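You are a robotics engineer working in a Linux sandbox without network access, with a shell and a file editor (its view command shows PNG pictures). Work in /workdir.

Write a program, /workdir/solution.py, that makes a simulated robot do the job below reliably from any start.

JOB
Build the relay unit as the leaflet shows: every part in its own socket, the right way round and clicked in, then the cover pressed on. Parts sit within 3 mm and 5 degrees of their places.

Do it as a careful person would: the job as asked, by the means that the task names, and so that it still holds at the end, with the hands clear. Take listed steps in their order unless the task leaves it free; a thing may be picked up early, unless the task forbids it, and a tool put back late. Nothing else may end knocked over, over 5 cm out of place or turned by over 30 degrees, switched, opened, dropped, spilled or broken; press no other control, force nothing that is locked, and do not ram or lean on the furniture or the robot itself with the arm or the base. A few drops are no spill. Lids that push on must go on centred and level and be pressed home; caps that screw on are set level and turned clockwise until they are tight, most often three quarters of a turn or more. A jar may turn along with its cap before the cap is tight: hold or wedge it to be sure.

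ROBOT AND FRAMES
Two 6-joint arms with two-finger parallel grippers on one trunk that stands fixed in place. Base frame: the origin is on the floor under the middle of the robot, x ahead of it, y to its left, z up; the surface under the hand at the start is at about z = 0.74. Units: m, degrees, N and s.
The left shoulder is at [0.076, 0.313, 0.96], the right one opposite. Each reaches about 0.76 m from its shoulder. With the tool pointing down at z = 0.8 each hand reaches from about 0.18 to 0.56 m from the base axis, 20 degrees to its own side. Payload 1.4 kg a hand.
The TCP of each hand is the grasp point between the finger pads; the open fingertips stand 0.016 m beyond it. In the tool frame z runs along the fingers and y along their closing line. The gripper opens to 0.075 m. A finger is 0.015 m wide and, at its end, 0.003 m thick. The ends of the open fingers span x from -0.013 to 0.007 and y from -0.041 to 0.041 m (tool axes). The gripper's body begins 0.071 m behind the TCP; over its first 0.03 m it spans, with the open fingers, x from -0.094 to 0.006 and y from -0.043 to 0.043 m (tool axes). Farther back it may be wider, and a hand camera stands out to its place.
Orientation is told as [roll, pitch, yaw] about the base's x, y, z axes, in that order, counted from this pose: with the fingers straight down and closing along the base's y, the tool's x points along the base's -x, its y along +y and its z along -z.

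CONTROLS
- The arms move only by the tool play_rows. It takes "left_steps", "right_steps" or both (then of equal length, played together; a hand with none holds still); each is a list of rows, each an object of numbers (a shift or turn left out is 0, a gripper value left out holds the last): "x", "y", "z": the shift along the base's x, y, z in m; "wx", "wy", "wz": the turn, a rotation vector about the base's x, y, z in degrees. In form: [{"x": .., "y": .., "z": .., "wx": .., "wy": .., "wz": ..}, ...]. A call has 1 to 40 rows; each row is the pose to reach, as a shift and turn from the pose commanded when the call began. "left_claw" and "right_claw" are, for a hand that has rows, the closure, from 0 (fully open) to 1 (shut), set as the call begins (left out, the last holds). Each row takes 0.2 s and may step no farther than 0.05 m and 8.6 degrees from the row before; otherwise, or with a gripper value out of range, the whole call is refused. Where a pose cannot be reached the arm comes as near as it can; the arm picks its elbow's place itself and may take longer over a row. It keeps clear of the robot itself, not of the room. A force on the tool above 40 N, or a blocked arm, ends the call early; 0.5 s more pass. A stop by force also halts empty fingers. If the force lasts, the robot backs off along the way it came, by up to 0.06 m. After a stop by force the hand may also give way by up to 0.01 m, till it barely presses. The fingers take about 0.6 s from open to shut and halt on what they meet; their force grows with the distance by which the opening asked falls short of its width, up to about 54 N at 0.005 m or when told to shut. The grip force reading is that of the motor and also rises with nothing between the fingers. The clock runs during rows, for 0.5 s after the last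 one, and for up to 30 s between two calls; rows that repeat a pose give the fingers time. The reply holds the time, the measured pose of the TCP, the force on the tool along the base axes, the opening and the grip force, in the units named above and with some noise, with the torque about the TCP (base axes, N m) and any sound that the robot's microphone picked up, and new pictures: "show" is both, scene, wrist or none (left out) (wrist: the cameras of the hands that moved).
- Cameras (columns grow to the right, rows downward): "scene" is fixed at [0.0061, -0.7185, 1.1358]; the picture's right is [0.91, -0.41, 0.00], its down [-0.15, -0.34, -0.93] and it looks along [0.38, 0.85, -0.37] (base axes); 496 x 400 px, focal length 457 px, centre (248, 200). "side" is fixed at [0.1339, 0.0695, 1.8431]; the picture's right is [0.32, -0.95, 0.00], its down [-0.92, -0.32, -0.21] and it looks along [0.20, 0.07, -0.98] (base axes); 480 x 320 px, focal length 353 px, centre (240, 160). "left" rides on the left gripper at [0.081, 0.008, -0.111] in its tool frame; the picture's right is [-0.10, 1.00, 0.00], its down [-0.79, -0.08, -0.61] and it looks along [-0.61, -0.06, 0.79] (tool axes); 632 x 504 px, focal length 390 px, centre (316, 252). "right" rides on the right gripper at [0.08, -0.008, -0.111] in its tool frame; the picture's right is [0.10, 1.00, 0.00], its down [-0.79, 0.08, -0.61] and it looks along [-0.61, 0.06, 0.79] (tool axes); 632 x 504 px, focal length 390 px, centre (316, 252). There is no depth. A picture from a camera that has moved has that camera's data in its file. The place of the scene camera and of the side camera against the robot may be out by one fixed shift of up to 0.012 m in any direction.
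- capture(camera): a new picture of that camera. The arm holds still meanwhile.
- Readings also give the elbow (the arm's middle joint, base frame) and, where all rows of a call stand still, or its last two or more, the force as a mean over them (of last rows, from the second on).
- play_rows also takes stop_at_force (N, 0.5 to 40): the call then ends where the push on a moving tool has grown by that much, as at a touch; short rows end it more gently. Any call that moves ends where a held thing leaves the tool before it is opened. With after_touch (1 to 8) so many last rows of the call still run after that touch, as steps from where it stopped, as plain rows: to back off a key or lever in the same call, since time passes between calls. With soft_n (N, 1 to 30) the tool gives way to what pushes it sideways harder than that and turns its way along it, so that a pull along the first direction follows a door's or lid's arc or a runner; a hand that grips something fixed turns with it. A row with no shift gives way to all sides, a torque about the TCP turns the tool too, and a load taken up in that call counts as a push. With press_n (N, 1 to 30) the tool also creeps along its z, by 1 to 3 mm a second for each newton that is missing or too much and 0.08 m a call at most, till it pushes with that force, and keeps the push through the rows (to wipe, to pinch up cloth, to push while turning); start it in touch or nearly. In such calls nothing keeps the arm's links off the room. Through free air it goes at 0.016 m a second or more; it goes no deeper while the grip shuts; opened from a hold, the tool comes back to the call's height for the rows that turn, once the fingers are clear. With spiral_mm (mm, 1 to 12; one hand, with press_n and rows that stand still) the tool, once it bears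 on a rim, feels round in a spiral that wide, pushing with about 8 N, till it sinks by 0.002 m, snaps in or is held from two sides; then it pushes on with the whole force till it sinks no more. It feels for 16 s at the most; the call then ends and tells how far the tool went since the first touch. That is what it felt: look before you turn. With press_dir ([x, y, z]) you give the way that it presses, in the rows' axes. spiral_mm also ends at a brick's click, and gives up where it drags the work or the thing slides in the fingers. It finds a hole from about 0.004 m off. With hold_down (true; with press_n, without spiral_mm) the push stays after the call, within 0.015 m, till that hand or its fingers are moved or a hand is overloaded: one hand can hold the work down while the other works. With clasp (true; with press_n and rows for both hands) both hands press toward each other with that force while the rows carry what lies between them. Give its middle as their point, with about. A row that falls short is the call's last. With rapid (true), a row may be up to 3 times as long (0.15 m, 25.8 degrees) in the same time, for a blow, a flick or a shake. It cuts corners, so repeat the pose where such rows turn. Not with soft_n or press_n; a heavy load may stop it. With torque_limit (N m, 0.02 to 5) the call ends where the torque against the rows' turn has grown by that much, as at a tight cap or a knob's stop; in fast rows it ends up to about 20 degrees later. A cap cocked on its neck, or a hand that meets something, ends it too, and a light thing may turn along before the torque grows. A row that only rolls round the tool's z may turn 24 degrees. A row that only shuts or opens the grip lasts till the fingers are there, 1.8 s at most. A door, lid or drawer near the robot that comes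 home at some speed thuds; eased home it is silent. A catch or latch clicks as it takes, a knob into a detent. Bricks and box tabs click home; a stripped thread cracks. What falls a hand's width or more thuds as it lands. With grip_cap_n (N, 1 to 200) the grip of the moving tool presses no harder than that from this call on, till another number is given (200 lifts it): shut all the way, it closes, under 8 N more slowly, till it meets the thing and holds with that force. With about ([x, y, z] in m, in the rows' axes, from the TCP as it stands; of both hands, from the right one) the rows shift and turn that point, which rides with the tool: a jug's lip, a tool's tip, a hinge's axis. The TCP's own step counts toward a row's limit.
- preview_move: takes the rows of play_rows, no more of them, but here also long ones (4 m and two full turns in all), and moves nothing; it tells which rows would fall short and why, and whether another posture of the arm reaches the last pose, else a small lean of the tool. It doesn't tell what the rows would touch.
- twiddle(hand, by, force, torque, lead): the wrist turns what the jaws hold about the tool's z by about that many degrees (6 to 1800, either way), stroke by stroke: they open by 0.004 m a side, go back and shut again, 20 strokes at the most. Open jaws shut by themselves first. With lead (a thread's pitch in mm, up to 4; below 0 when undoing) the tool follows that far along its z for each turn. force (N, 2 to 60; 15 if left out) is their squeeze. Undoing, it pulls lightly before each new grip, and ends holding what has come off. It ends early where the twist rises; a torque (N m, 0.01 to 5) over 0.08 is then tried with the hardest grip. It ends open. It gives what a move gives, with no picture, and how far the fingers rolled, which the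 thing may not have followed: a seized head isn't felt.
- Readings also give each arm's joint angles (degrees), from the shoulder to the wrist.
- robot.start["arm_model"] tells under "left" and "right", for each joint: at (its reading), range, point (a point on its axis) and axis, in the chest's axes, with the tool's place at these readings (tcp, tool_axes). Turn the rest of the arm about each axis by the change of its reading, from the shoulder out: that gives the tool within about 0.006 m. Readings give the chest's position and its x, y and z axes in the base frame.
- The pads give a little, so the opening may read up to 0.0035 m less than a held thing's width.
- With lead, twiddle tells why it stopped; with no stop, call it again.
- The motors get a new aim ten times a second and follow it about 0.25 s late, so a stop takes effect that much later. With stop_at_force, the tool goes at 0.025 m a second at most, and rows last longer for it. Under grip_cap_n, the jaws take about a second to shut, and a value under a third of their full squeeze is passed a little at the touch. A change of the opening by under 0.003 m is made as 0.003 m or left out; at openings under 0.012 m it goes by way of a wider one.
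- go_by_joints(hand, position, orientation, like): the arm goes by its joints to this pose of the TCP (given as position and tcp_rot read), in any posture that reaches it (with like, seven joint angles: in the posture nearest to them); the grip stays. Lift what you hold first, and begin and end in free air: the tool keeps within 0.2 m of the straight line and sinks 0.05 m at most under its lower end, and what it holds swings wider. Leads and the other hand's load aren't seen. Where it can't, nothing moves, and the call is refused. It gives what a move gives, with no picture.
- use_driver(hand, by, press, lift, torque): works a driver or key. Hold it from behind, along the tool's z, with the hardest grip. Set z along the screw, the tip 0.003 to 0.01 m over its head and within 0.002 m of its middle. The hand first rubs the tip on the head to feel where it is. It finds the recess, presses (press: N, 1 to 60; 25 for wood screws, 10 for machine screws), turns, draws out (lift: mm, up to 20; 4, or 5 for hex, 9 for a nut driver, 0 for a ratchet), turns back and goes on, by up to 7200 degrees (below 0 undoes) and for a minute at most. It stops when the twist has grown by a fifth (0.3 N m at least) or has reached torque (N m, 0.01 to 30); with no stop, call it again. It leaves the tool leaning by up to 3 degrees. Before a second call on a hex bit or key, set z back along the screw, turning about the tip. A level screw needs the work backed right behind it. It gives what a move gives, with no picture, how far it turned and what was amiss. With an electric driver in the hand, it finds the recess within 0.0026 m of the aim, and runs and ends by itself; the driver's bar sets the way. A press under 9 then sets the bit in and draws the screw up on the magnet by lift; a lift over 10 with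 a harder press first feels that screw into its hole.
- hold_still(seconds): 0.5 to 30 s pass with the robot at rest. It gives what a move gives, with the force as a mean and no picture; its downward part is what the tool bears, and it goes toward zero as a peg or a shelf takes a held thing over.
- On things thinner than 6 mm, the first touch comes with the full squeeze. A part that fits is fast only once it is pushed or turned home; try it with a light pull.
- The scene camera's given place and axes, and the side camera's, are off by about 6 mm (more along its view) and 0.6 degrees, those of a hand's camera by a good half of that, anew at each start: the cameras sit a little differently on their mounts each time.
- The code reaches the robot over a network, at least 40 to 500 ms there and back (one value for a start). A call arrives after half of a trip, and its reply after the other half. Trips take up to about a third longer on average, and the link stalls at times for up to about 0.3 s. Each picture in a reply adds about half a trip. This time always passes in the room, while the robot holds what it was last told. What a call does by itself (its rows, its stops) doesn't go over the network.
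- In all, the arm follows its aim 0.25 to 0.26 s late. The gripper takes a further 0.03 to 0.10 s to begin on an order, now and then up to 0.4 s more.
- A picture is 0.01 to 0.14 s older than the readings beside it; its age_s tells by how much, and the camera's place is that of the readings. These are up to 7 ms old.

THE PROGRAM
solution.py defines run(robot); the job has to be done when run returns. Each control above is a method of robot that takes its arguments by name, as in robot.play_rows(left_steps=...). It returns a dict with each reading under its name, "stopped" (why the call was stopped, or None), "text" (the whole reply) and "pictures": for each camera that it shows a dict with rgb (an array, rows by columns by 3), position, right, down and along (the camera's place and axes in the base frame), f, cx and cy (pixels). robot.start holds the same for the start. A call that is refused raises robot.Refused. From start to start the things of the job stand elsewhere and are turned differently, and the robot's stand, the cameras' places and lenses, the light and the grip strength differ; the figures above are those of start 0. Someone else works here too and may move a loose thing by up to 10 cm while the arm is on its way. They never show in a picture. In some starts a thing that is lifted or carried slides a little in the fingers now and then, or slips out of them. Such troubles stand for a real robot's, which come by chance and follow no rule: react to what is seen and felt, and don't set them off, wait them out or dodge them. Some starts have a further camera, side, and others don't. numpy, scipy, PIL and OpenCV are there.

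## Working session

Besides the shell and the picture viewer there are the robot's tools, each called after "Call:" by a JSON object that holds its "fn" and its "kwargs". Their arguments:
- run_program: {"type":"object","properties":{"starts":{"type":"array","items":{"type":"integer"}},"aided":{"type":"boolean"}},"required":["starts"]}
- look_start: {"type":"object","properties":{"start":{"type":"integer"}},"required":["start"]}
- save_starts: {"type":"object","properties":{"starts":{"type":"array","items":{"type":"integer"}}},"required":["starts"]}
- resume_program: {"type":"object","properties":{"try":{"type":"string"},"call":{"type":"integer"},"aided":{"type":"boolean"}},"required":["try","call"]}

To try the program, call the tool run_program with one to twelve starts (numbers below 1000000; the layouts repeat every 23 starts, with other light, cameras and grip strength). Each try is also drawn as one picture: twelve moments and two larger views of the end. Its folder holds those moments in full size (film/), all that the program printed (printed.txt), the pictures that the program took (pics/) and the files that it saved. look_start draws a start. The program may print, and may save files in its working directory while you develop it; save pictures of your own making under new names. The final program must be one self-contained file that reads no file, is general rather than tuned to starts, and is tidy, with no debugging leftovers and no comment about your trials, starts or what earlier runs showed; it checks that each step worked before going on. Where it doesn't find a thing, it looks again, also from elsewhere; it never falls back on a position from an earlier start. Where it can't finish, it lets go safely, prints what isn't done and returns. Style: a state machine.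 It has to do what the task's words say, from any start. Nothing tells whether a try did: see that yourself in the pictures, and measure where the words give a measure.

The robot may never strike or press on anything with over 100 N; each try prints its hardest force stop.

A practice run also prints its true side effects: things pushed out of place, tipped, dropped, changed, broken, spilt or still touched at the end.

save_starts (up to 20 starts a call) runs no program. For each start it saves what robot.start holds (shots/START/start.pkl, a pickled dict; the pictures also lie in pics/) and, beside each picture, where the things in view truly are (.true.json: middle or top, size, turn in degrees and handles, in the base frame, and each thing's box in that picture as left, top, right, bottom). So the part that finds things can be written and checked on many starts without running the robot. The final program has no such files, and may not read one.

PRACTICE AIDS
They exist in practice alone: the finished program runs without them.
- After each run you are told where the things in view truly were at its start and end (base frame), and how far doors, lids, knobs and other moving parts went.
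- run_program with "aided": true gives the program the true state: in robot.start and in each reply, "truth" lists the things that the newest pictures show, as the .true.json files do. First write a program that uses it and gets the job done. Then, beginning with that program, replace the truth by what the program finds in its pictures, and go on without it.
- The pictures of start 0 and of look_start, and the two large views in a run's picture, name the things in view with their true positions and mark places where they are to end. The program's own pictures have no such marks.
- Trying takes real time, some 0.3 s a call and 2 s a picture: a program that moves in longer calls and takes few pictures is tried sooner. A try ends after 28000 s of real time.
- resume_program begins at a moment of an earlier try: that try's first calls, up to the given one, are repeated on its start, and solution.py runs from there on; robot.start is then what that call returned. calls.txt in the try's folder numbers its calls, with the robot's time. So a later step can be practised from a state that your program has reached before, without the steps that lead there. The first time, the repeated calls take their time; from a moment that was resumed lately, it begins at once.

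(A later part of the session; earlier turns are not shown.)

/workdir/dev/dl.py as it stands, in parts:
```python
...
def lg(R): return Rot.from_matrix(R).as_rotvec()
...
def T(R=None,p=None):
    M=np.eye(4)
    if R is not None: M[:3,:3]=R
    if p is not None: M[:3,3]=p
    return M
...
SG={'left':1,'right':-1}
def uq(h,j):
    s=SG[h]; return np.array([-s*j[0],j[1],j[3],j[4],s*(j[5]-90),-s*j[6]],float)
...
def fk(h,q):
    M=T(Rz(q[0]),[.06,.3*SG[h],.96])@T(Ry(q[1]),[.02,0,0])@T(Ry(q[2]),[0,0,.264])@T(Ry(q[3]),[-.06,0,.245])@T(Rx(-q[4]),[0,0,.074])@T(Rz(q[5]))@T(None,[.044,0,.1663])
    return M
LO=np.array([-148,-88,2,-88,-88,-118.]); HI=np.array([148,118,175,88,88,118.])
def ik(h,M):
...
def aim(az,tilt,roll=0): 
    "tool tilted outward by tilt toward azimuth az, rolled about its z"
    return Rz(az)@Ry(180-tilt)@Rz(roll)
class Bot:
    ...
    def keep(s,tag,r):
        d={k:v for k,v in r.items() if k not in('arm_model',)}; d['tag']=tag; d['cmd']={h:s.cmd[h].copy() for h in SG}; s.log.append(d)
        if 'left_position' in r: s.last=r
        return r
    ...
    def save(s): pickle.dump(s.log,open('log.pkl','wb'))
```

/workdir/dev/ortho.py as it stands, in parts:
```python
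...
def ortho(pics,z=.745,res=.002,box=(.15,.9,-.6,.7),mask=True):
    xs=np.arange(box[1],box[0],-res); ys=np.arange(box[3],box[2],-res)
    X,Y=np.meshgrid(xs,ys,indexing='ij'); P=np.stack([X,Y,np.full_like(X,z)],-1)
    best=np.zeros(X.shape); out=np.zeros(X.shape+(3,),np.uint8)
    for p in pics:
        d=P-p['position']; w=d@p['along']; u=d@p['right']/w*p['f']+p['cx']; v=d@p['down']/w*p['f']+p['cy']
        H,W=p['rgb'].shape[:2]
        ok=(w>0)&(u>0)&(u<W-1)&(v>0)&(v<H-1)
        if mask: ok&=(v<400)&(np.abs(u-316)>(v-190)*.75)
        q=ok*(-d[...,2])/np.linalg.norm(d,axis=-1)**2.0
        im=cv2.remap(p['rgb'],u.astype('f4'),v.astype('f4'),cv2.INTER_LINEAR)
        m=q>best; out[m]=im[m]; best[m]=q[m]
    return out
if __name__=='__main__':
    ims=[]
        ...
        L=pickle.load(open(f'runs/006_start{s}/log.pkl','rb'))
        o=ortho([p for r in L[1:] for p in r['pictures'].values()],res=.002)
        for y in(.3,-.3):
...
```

View /workdir/view/a.png

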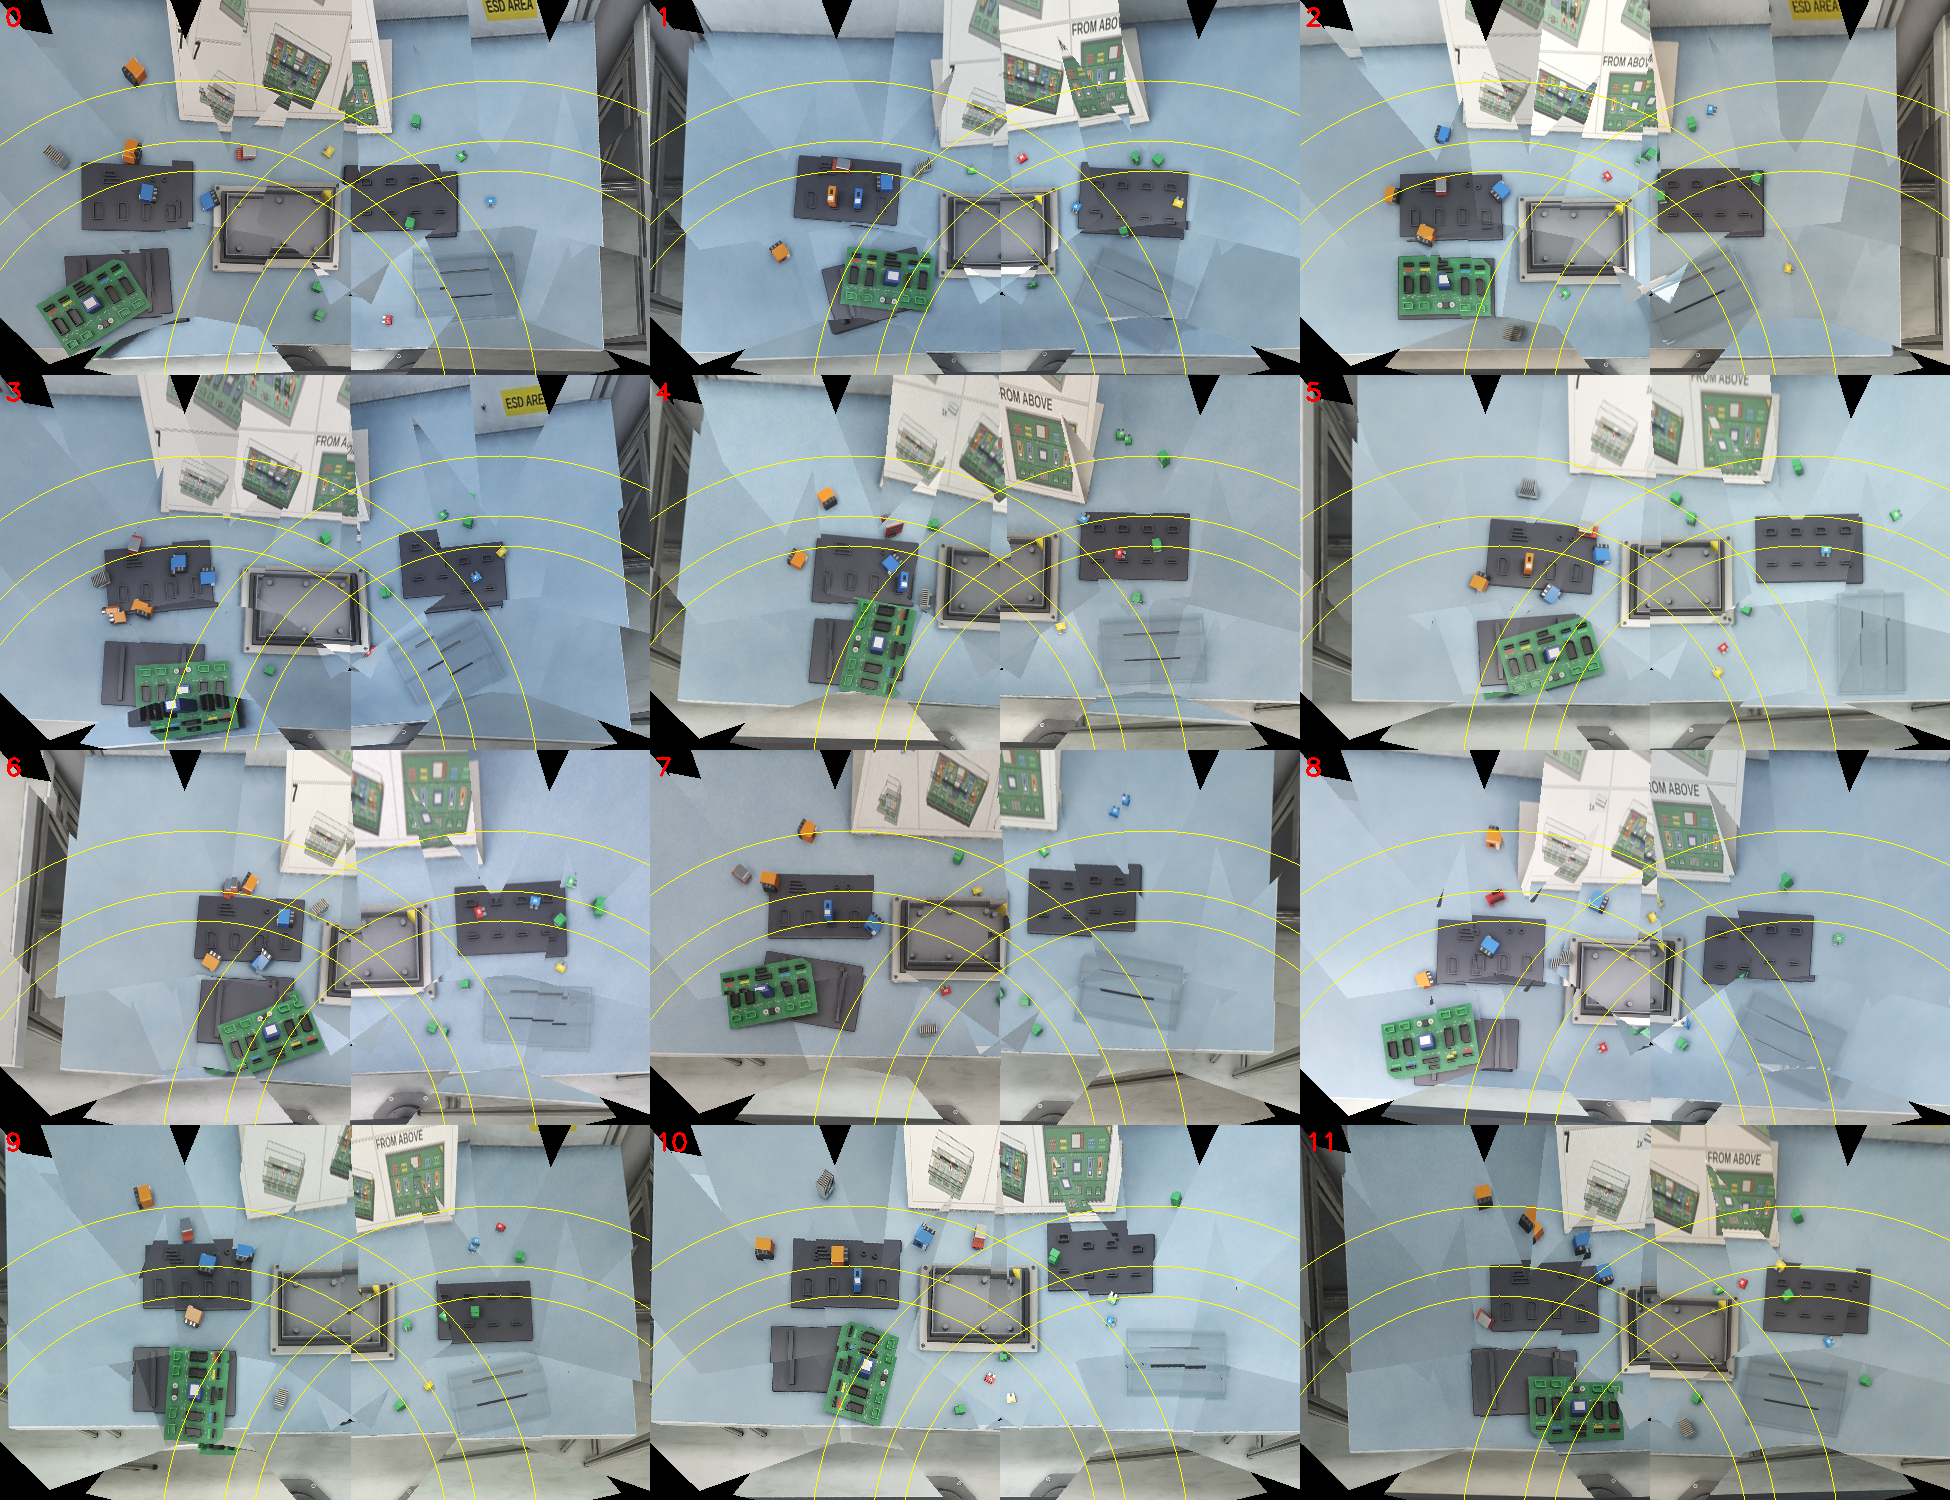

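```bash
cd /workdir; cat >> dev/dl.py <<'E'
def _mount(p,r,a):
    a=np.array(a)/np.linalg.norm(a); r=np.array(r)-a*(a@r); r/=np.linalg.norm(r); return T(np.c_[r,np.cross(a,r),a],p)
MOUNT={'left':_mount([.0806,.0082,-.111],[-.0972,.9953,-.0004],[-.6092,-.0592,.7908]),'right':_mount([.0806,-.0077,-.110],[.0978,.9952,-.0004],[-.6091,.0602,.7908])}
HULL=np.array([[.007,.041,.016],[.007,-.041,.016],[-.013,.041,.016],[-.013,-.041,.016],[-.094,.05,-.071],[-.094,-.05,-.071],[.11,.02,-.11],[.11,-.02,-.11],[0,.06,-.07],[0,-.06,-.07]])
def view_pose(h,tgt,az,tilt,dist,row=130,col=316,floor=.795):
    R=aim(az,tilt); C=MOUNT[h]; ray=C[:3,:3]@[(col-316)/390,(row-252)/390,1]; ray/=np.linalg.norm(ray)
    for d in np.arange(dist,dist+.2,.005):
        M=T(R,np.array(tgt)-R@(C[:3,3]+ray*d))
        if (HULL@R.T+M[:3,3])[:,2].min()>floor: return M
def goq(b,h,M,tag='',claw=None,show='wrist',zmin=.84):
    "joint-space move played as rows, lifted on the way"
    q0=ik(h,b.cmd[h]); q1=ik(h,M); 
    if q0 is None: q0=uq(h,b.last[h+'_joint angles'])
    for n in range(2,80):
        P=[fk(h,q0+(q1-q0)*i/n) for i in range(n+1)]
        far=np.linalg.norm(P[0][:3,3]-P[-1][:3,3])>.12
        if far:
            for i in range(1,n): P[i][2,3]=max(P[i][2,3],min(zmin,min(P[0][2,3]+.02*i,P[n][2,3]+.02*(n-i))))
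        if all(np.linalg.norm(P[i][:3,3]-P[i+1][:3,3])<.045 and np.linalg.norm(lg(P[i][:3,:3]@P[i+1][:3,:3].T))<.14 for i in range(n)): break
    P=P[1:]+[P[-1]]
    while P:
        S,P=P[:30],P[30:]; C=b.cmd[h]
        rows=[dict(zip(('x','y','z','wx','wy','wz'),map(float,np.r_[A[:3,3]-C[:3,3],np.degrees(lg(A[:3,:3]@C[:3,:3].T))]))) for A in S]
        kw={h+'_steps':rows}
        if claw is not None: kw[h+'_claw']=claw
        r=b.r.play_rows(show='none' if P else show,**kw); b.cmd[h]=S[-1]; b.keep(tag,r)
        if r['stopped']: print('STOPPED',tag,r['stopped'])
    return r
def home(h): return T(aim(SG[h]*25,0),[.06+.24,SG[h]*.41,.95])
E
cat > solution.py <<'E'
import sys; sys.path.insert(0,'/workdir/dev')
from dl import *
def run(robot):
    b=Bot(robot); rng=np.random.default_rng(0)
    s=int(os.getcwd().split('start')[-1]); nest={1:[.435,.01,.755],4:[.485,0,.755],8:[.44,.05,.755]}[s]
    def views(h,tgt,tag,n,dist,floor,spread=110,row=(110,150),claw=0):
        az0=np.degrees(np.arctan2(tgt[1]-.3*SG[h],tgt[0]-.06)); C=[]
        for k in range(600):
            az=az0+rng.uniform(-spread,spread); tilt=rng.uniform(-25,35)
            M=view_pose(h,tgt,az,tilt,rng.uniform(*dist),rng.uniform(*row),floor=floor)
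            if M is None or (HULL@M[:3,:3].T+M[:3,3])[:,0].max()>nest[0]+.17 and abs(M[1,3]-nest[1])<.26: continue
            q=ik(h,M)
            if q is not None and (q>LO+5).all() and (q<HI-5).all() and q[2]>28: C.append((az,tilt,M))
        if not C: return
        S=[min(C,key=lambda c:c[1])]
        while len(S)<n: S.append(max(C,key=lambda c:min((c[0]-x[0])**2+4*(c[1]-x[1])**2 for x in S)))
        for c in sorted(S,key=lambda c:c[0]): goq(b,h,c[2],tag,claw)
    try:
        for h in SG: goq(b,h,home(h),'home',0)
        for h in SG:
            views(h,nest,'nest',30 if s==1 else 20,(.2,.33),.81,claw=1,row=(90,130))
            for i,t in enumerate(robot.start['truth']):
                c=t['centre']
                if (c[1]>0)!=(h=='left'): continue
                big=t['size'][0]>.1
                views(h,c,f"{t['name']}:{i}",10 if big else 4,(.16,.26) if big else (.13,.131),.80 if big else .785)
            goq(b,h,home(h),'home',0)
    finally: b.save()
E
```

```text
(no output)
```

Call:
{"fn": "run_program", "kwargs": {"starts": [1,4,8], "aided": true}}

```text
start 1: the program ran to its end; ended at 364 s after 142 calls; force stops 0; side effects: none; picture: runs/007_start1/film.png
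truly, at the start (base frame, m): relay board middle [0.343, 0.224, 0.769], turned -97.0 degrees; orange relay middle [0.404, 0.448, 0.746], turned 36.0 degrees; red fuse middle [0.582, -0.049, 0.742], turned -61.0 degrees; terminal block middle [0.577, -0.273, 0.748], turned -138.0 degrees; blue relay middle [0.498, 0.286, 0.763], turned -94.0 degrees; yellow fuse middle [0.489, -0.355, 0.75], turned -113.0 degrees; terminal block middle [0.433, -0.249, 0.755], turned -74.0 degrees; blue relay middle [0.536, 0.236, 0.754], turned 93.0 degrees; blue fuse middle [0.476, -0.154, 0.747], turned 52.0 degrees; terminal block middle [0.329, -0.071, 0.748], turned 83.0 degrees; orange relay middle [0.501, 0.334, 0.763], turned -94.0 degrees; green fuse middle [0.572, 0.055, 0.742], turned -80.0 degrees; terminal block middle [0.573, -0.317, 0.747], turned -44.0 degrees; radio module middle [0.57, 0.32, 0.756], turned 79.0 degrees; heat sink middle [0.57, 0.156, 0.75], turned 109.0 degrees; clear cover middle [0.304, -0.269, 0.763], turned -115.0 degrees
truly, at the end (base frame, m): relay board middle [0.343, 0.224, 0.769], turned -97.0 degrees; orange relay middle [0.404, 0.448, 0.746], turned 36.0 degrees; red fuse middle [0.586, -0.127, 0.742], turned -62.0 degrees; terminal block middle [0.577, -0.273, 0.748], turned -138.0 degrees; blue relay middle [0.499, 0.302, 0.757], turned 86.0 degrees; yellow fuse middle [0.489, -0.355, 0.75], turned -113.0 degrees; terminal block middle [0.433, -0.249, 0.755], turned -74.0 degrees; blue relay middle [0.536, 0.236, 0.754], turned 93.0 degrees; blue fuse middle [0.476, -0.154, 0.747], turned 52.0 degrees; terminal block middle [0.329, -0.071, 0.748], turned 83.0 degrees; orange relay middle [0.526, 0.354, 0.757], turned 89.0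 degrees; green fuse middle [0.572, 0.055, 0.742], turned -80.0 degrees; terminal block middle [0.573, -0.317, 0.747], turned -44.0 degrees; radio module middle [0.57, 0.32, 0.756], turned 79.0 degrees; heat sink middle [0.57, 0.156, 0.75], turned 109.0 degrees; clear cover middle [0.304, -0.269, 0.763], turned -115.0 degrees

start 4: the program ran to its end; ended at 356 s after 113 calls; force stops 0; side effects: none; picture: runs/007_start4/film.png
truly, at the start (base frame, m): relay board middle [0.362, 0.248, 0.767], turned 170.0 degrees; orange relay middle [0.541, 0.41, 0.746], turned 64.0 degrees; red fuse middle [0.529, -0.237, 0.75], turned 171.0 degrees; terminal block middle [0.605, 0.134, 0.747], turned 2.0 degrees; blue relay middle [0.53, 0.217, 0.754], turned -45.0 degrees; yellow fuse middle [0.385, -0.126, 0.742], turned 104.0 degrees; terminal block middle [0.545, -0.307, 0.755], turned -78.0 degrees; blue relay middle [0.49, 0.2, 0.763], turned -92.0 degrees; blue fuse middle [0.597, -0.165, 0.75], turned -116.0 degrees; terminal block middle [0.721, -0.311, 0.747], turned -144.0 degrees; orange relay middle [0.661, 0.353, 0.746], turned -144.0 degrees; green fuse middle [0.766, -0.232, 0.742], turned -88.0 degrees; terminal block middle [0.446, -0.27, 0.747], turned -106.0 degrees; radio module middle [0.602, 0.216, 0.751], turned -69.0 degrees; heat sink middle [0.451, 0.139, 0.75], turned 175.0 degrees; clear cover middle [0.339, -0.297, 0.763], turned -86.0 degrees
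truly, at the end (base frame, m): relay board middle [0.362, 0.248, 0.767], turned 170.0 degrees; orange relay middle [0.622, 0.43, 0.746], turned 62.0 degrees; red fuse middle [0.529, -0.237, 0.75], turned 171.0 degrees; terminal block middle [0.605, 0.134, 0.747], turned 2.0 degrees; blue relay middle [0.53, 0.217, 0.754], turned -45.0 degrees; yellow fuse middle [0.385, -0.126, 0.742], turned 104.0 degrees; terminal block middle [0.545, -0.307, 0.755], turned -78.0 degrees; blue relay middle [0.49, 0.2, 0.763], turned -92.0 degrees; blue fuse middle [0.597, -0.165, 0.75], turned -116.0 degrees; terminal block middle [0.721, -0.311, 0.747], turned -144.0 degrees; orange relay middle [0.661, 0.353, 0.746], turned -144.0 degrees; green fuse middle [0.766, -0.232, 0.742], turned -88.0 degrees; terminal block middle [0.446, -0.27, 0.747], turned -106.0 degrees; radio module middle [0.602, 0.216, 0.751], turned -69.0 degrees; heat sink middle [0.451, 0.139, 0.75], turned 175.0 degrees; clear cover middle [0.339, -0.297, 0.763], turned -86.0 degrees

start 8: the program ran to its end; ended at 350 s after 114 calls; force stops 0; side effects: none; picture: runs/007_start8/film.png
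truly, at the start (base frame, m): relay board middle [0.313, 0.434, 0.768], turned 101.0 degrees; orange relay middle [0.439, 0.442, 0.746], turned -68.0 degrees; red fuse middle [0.304, 0.107, 0.742], turned 26.0 degrees; terminal block middle [0.44, -0.188, 0.755], turned -16.0 degrees; blue relay middle [0.497, 0.321, 0.754], turned 149.0 degrees; yellow fuse middle [0.583, -0.016, 0.742], turned -148.0 degrees; terminal block middle [0.307, -0.07, 0.747], turned 139.0 degrees; blue relay middle [0.587, 0.116, 0.746], turned -113.0 degrees; blue fuse middle [0.349, -0.078, 0.749], turned 142.0 degrees; terminal block middle [0.333, 0.013, 0.747], turned -147.0 degrees; orange relay middle [0.714, 0.319, 0.746], turned -8.0 degrees; green fuse middle [0.519, -0.371, 0.742], turned 85.0 degrees; terminal block middle [0.617, -0.261, 0.747], turned 44.0 degrees; radio module middle [0.598, 0.312, 0.748], turned 117.0 degrees; heat sink middle [0.472, 0.179, 0.755], turned 81.0 degrees; clear cover middle [0.311, -0.272, 0.763], turned -112.0 degrees
truly, at the end (base frame, m): relay board middle [0.313, 0.434, 0.768], turned 101.0 degrees; orange relay middle [0.439, 0.442, 0.746], turned -68.0 degrees; red fuse middle [0.304, 0.107, 0.742], turned 26.0 degrees; terminal block middle [0.44, -0.188, 0.755], turned -16.0 degrees; blue relay middle [0.497, 0.321, 0.754], turned 149.0 degrees; yellow fuse middle [0.583, -0.016, 0.742], turned -148.0 degrees; terminal block middle [0.307, -0.07, 0.747], turned 139.0 degrees; blue relay middle [0.587, 0.116, 0.746], turned -113.0 degrees; blue fuse middle [0.349, -0.078, 0.749], turned 142.0 degrees; terminal block middle [0.333, 0.013, 0.747], turned -147.0 degrees; orange relay middle [0.714, 0.319, 0.746], turned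 -8.0 degrees; green fuse middle [0.519, -0.371, 0.742], turned 85.0 degrees; terminal block middle [0.617, -0.261, 0.747], turned 44.0 degrees; radio module middle [0.598, 0.312, 0.748], turned 117.0 degrees; heat sink middle [0.472, 0.179, 0.755], turned 81.0 degrees; clear cover middle [0.311, -0.272, 0.763], turned -112.0 degrees
```

```bash
cd /workdir
cat > dev/crops.py <<'E'
import sys,pickle,numpy as np,cv2
def crops(runs,key,R=55,sc=3):
    out=[]
    for run in runs:
        L=pickle.load(open(f'/workdir/runs/{run}/log.pkl','rb'))
        for k,r in enumerate(L):
            if key in r['tag'] and r.get('pictures'):
                i=int(r['tag'].split(':')[1]); c=np.array(L[0]['truth'][i]['centre']); p=list(r['pictures'].values())[0]
                d=c-p['position']; w=d@p['along']; u=int(d@p['right']/w*p['f']+p['cx']); v=int(d@p['down']/w*p['f']+p['cy'])
                im=cv2.getRectSubPix(p['rgb'],(2*R,2*R),(u,v)); im=cv2.resize(im,None,fx=sc,fy=sc,interpolation=cv2.INTER_CUBIC)
                cv2.putText(im,f'{run[-2:]}:{k}',(2,14),0,.5,(255,255,0),1); out.append(im)
    return out
def sheet(ims,cols,f):
    ims=list(ims)
    h=max(i.shape[0] for i in ims); w=max(i.shape[1] for i in ims)
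    ims=[np.pad(i,((0,h-i.shape[0]),(0,w-i.shape[1]),(0,0))) for i in ims]
    while len(ims)%cols: ims.append(ims[0]*0)
    cv2.imwrite(f,np.vstack([np.hstack(ims[i:i+cols]) for i in range(0,len(ims),cols)])[...,::-1])
if __name__=='__main__':
    R=['007_start1','007_start4','007_start8']
    sheet(crops(R,'block',45,2.6)[:40],8,'view/a.png')
    sheet(crops(R,'radio',70,2.2)+crops(R,'sink',70,2.2),6,'view/b.png')
E
python3 dev/crops.py
```

```text
(no output)
```

View /workdir/view/a.png

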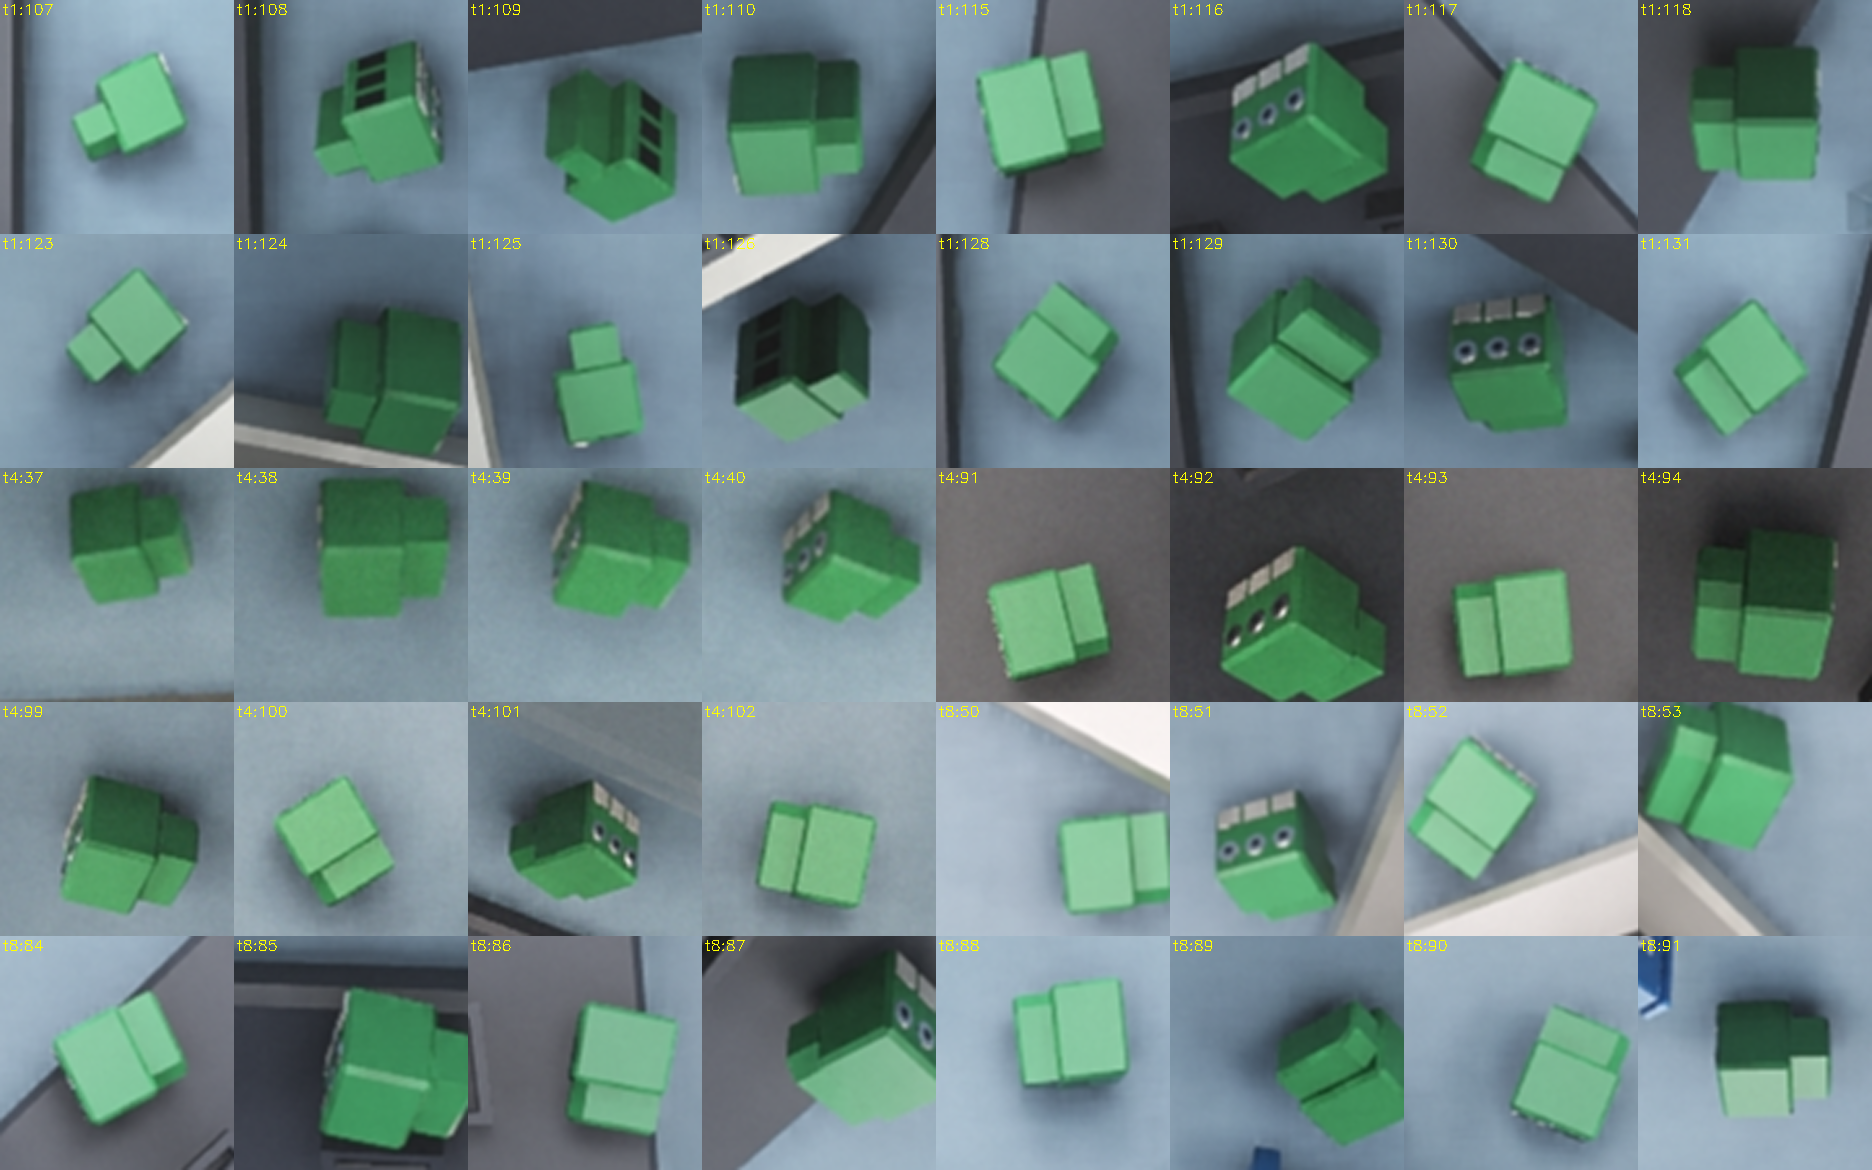

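View /workdir/view/b.png

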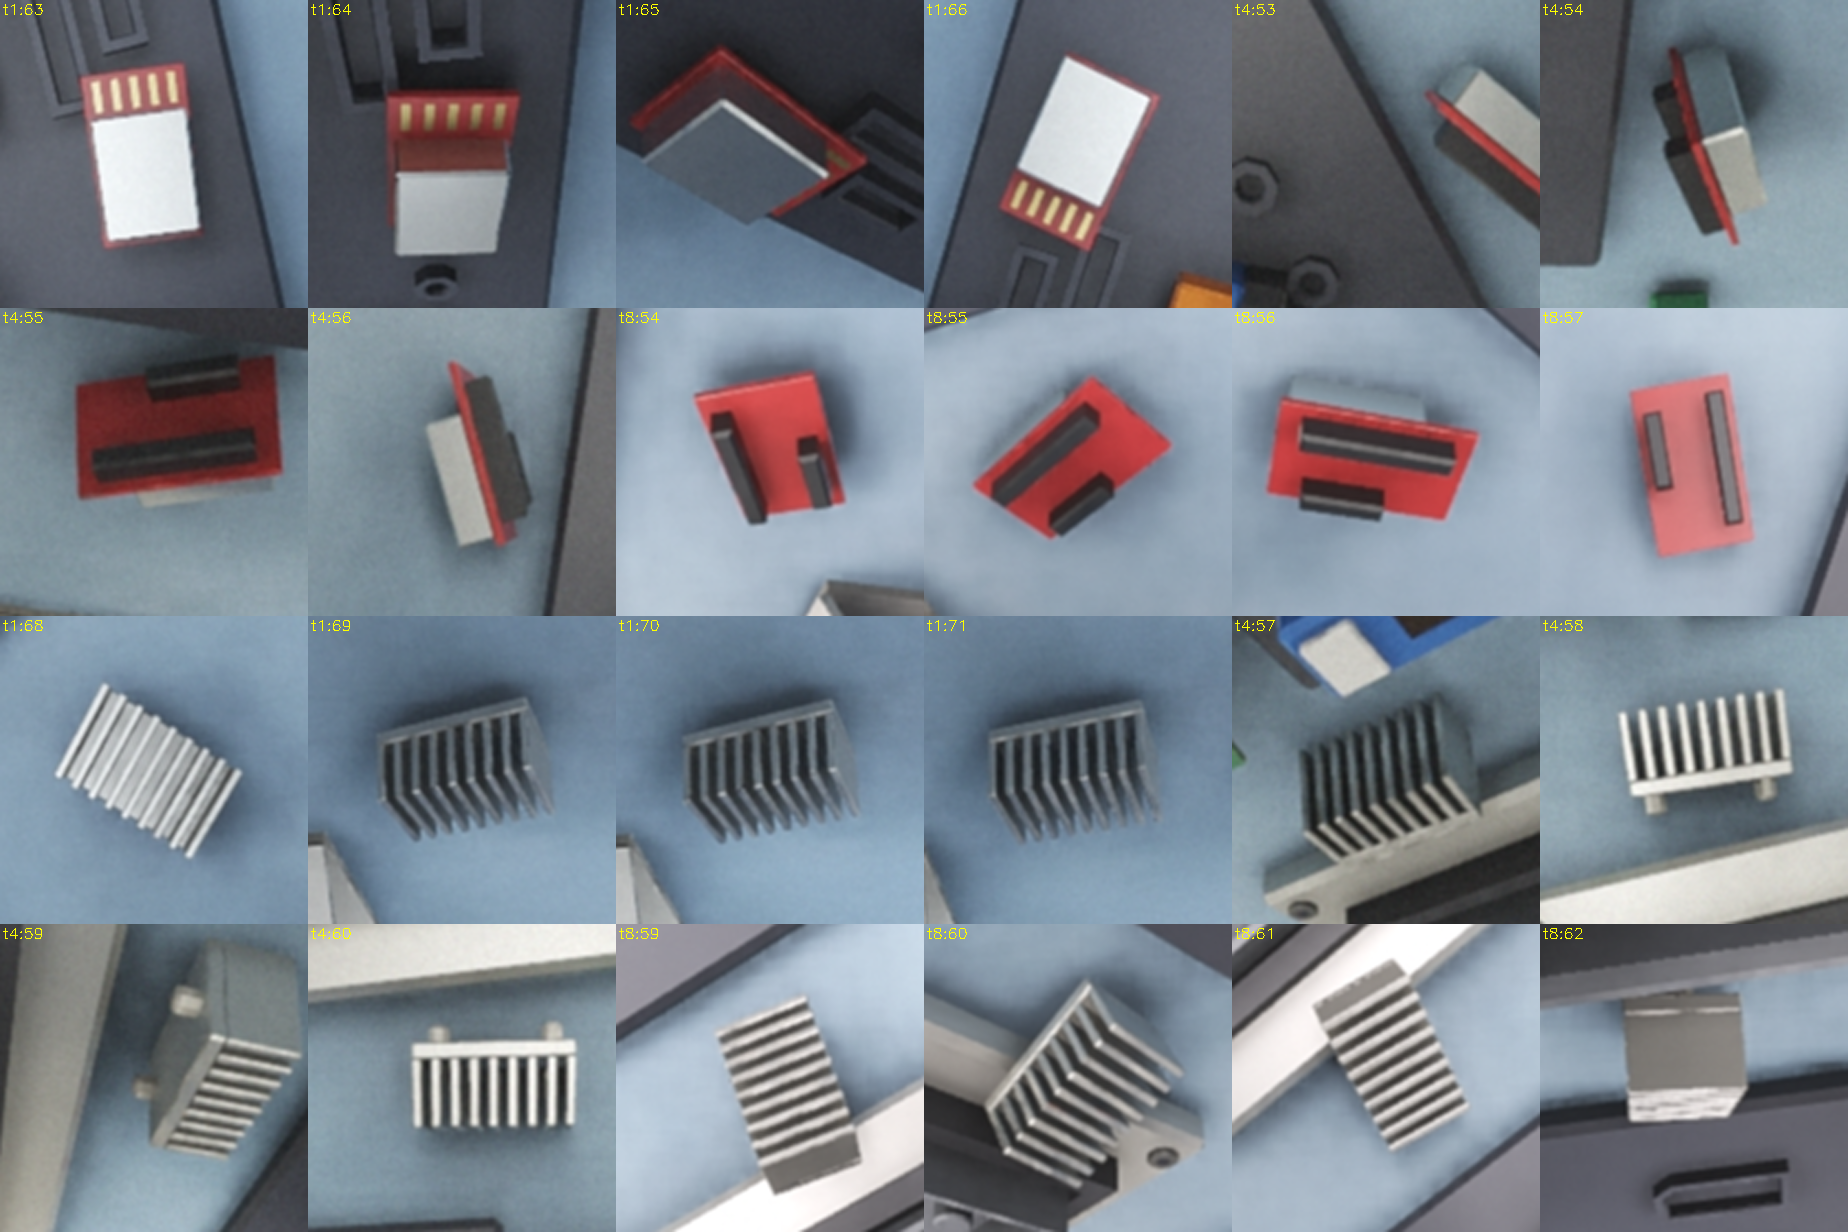

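```bash
cd /workdir; python3 - <<'E'
import sys; sys.path.insert(0,'dev')
from crops import *
R=['007_start1','007_start4','007_start8']
a=crops(R,'e relay',65,1.8); f=crops(R,'fuse',45,2.6)
sheet(a[:8]+a[16:24]+a[36:44]+f[:8]+f[8:16]+f[40:48],8,'view/a.png')
L=pickle.load(open('runs/007_start1/log.pkl','rb'))
ims=[]
for key,idx in(('cover',(0,4,7)),('nest',(10,15,22)),('board',(2,4,7))):
    S=[(k,r) for k,r in enumerate(L) if key in r['tag'] and r.get('pictures')]
    for i in idx:
        k,r=S[i]; im=list(r['pictures'].values())[0]['rgb'][:360].copy(); cv2.putText(im,f'{k}',(2,14),0,.5,(255,255,0),1); ims.append(im)
sheet(ims,3,'view/b.png')
E
```

```text
(no output)
```

View /workdir/view/a.png

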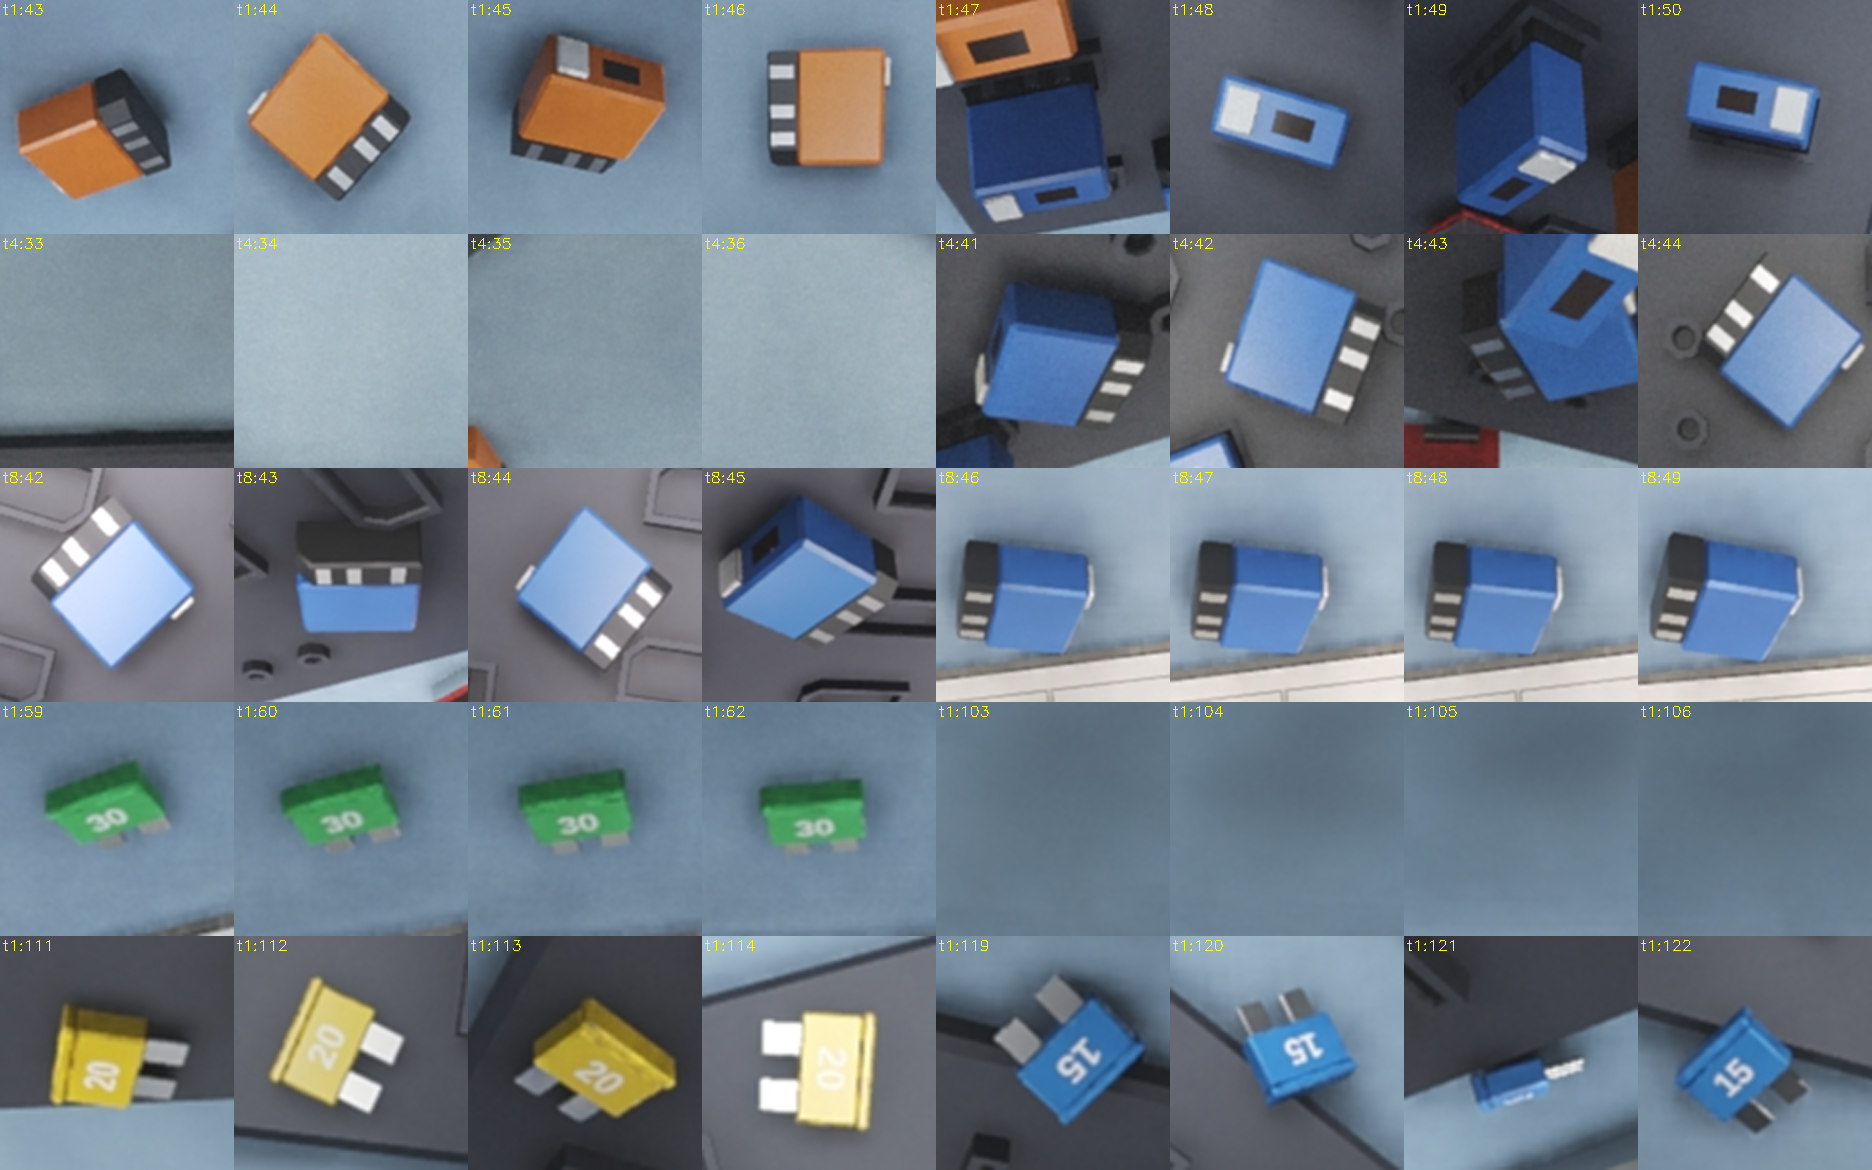

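View /workdir/view/b.png

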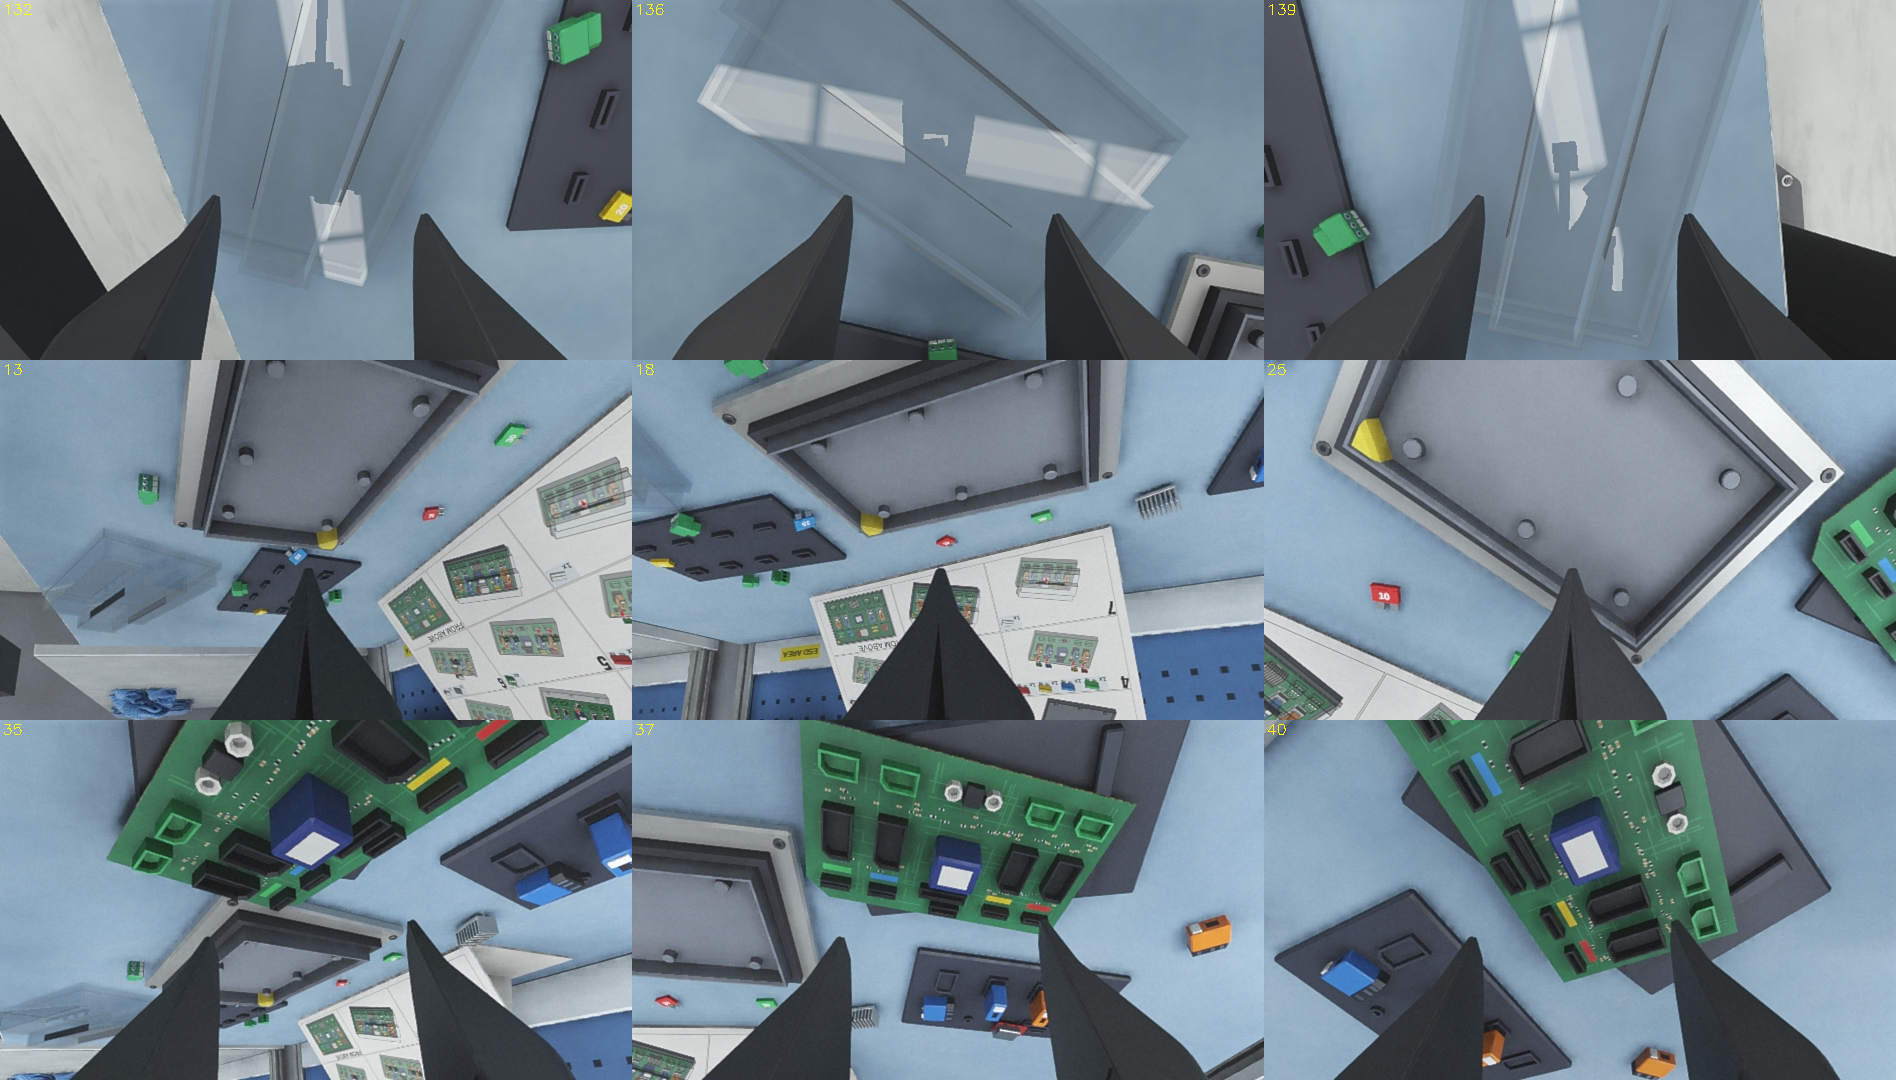

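```bash
cd /workdir; python3 - <<'E'
import sys; sys.path.insert(0,'dev')
from crops import *
L=pickle.load(open('runs/007_start1/log.pkl','rb'))
def g(k,box,sc,gam=.6,L=L):
    im=list(L[k]['pictures'].values())[0]['rgb'][box[1]:box[3],box[0]:box[2]]
    im=(255*(im/255.)**gam).astype('u1'); return cv2.resize(im,None,fx=sc,fy=sc,interpolation=cv2.INTER_CUBIC)
S=[k for k,r in enumerate(L) if 'cover' in r['tag'] and r.get('pictures')]
def cov(k):
    im=list(L[k]['pictures'].values())[0]['rgb'][:300].astype('f4'); m=np.median(im[:200,100:500],axis=(0,1)); return np.clip((im-m)*4+128,0,255).astype('u1')
sheet([g(18,(70,0,280,100),3),g(25,(40,20,250,120),3),g(25,(380,60,590,160),3),g(35,(140,160,350,260),3),g(13,(160,110,370,210),3),g(37,(0,80,210,180),3),cov(S[1]),cov(S[3]),cov(S[8])],3,'view/a.png')
E
```

```text
(no output)
```

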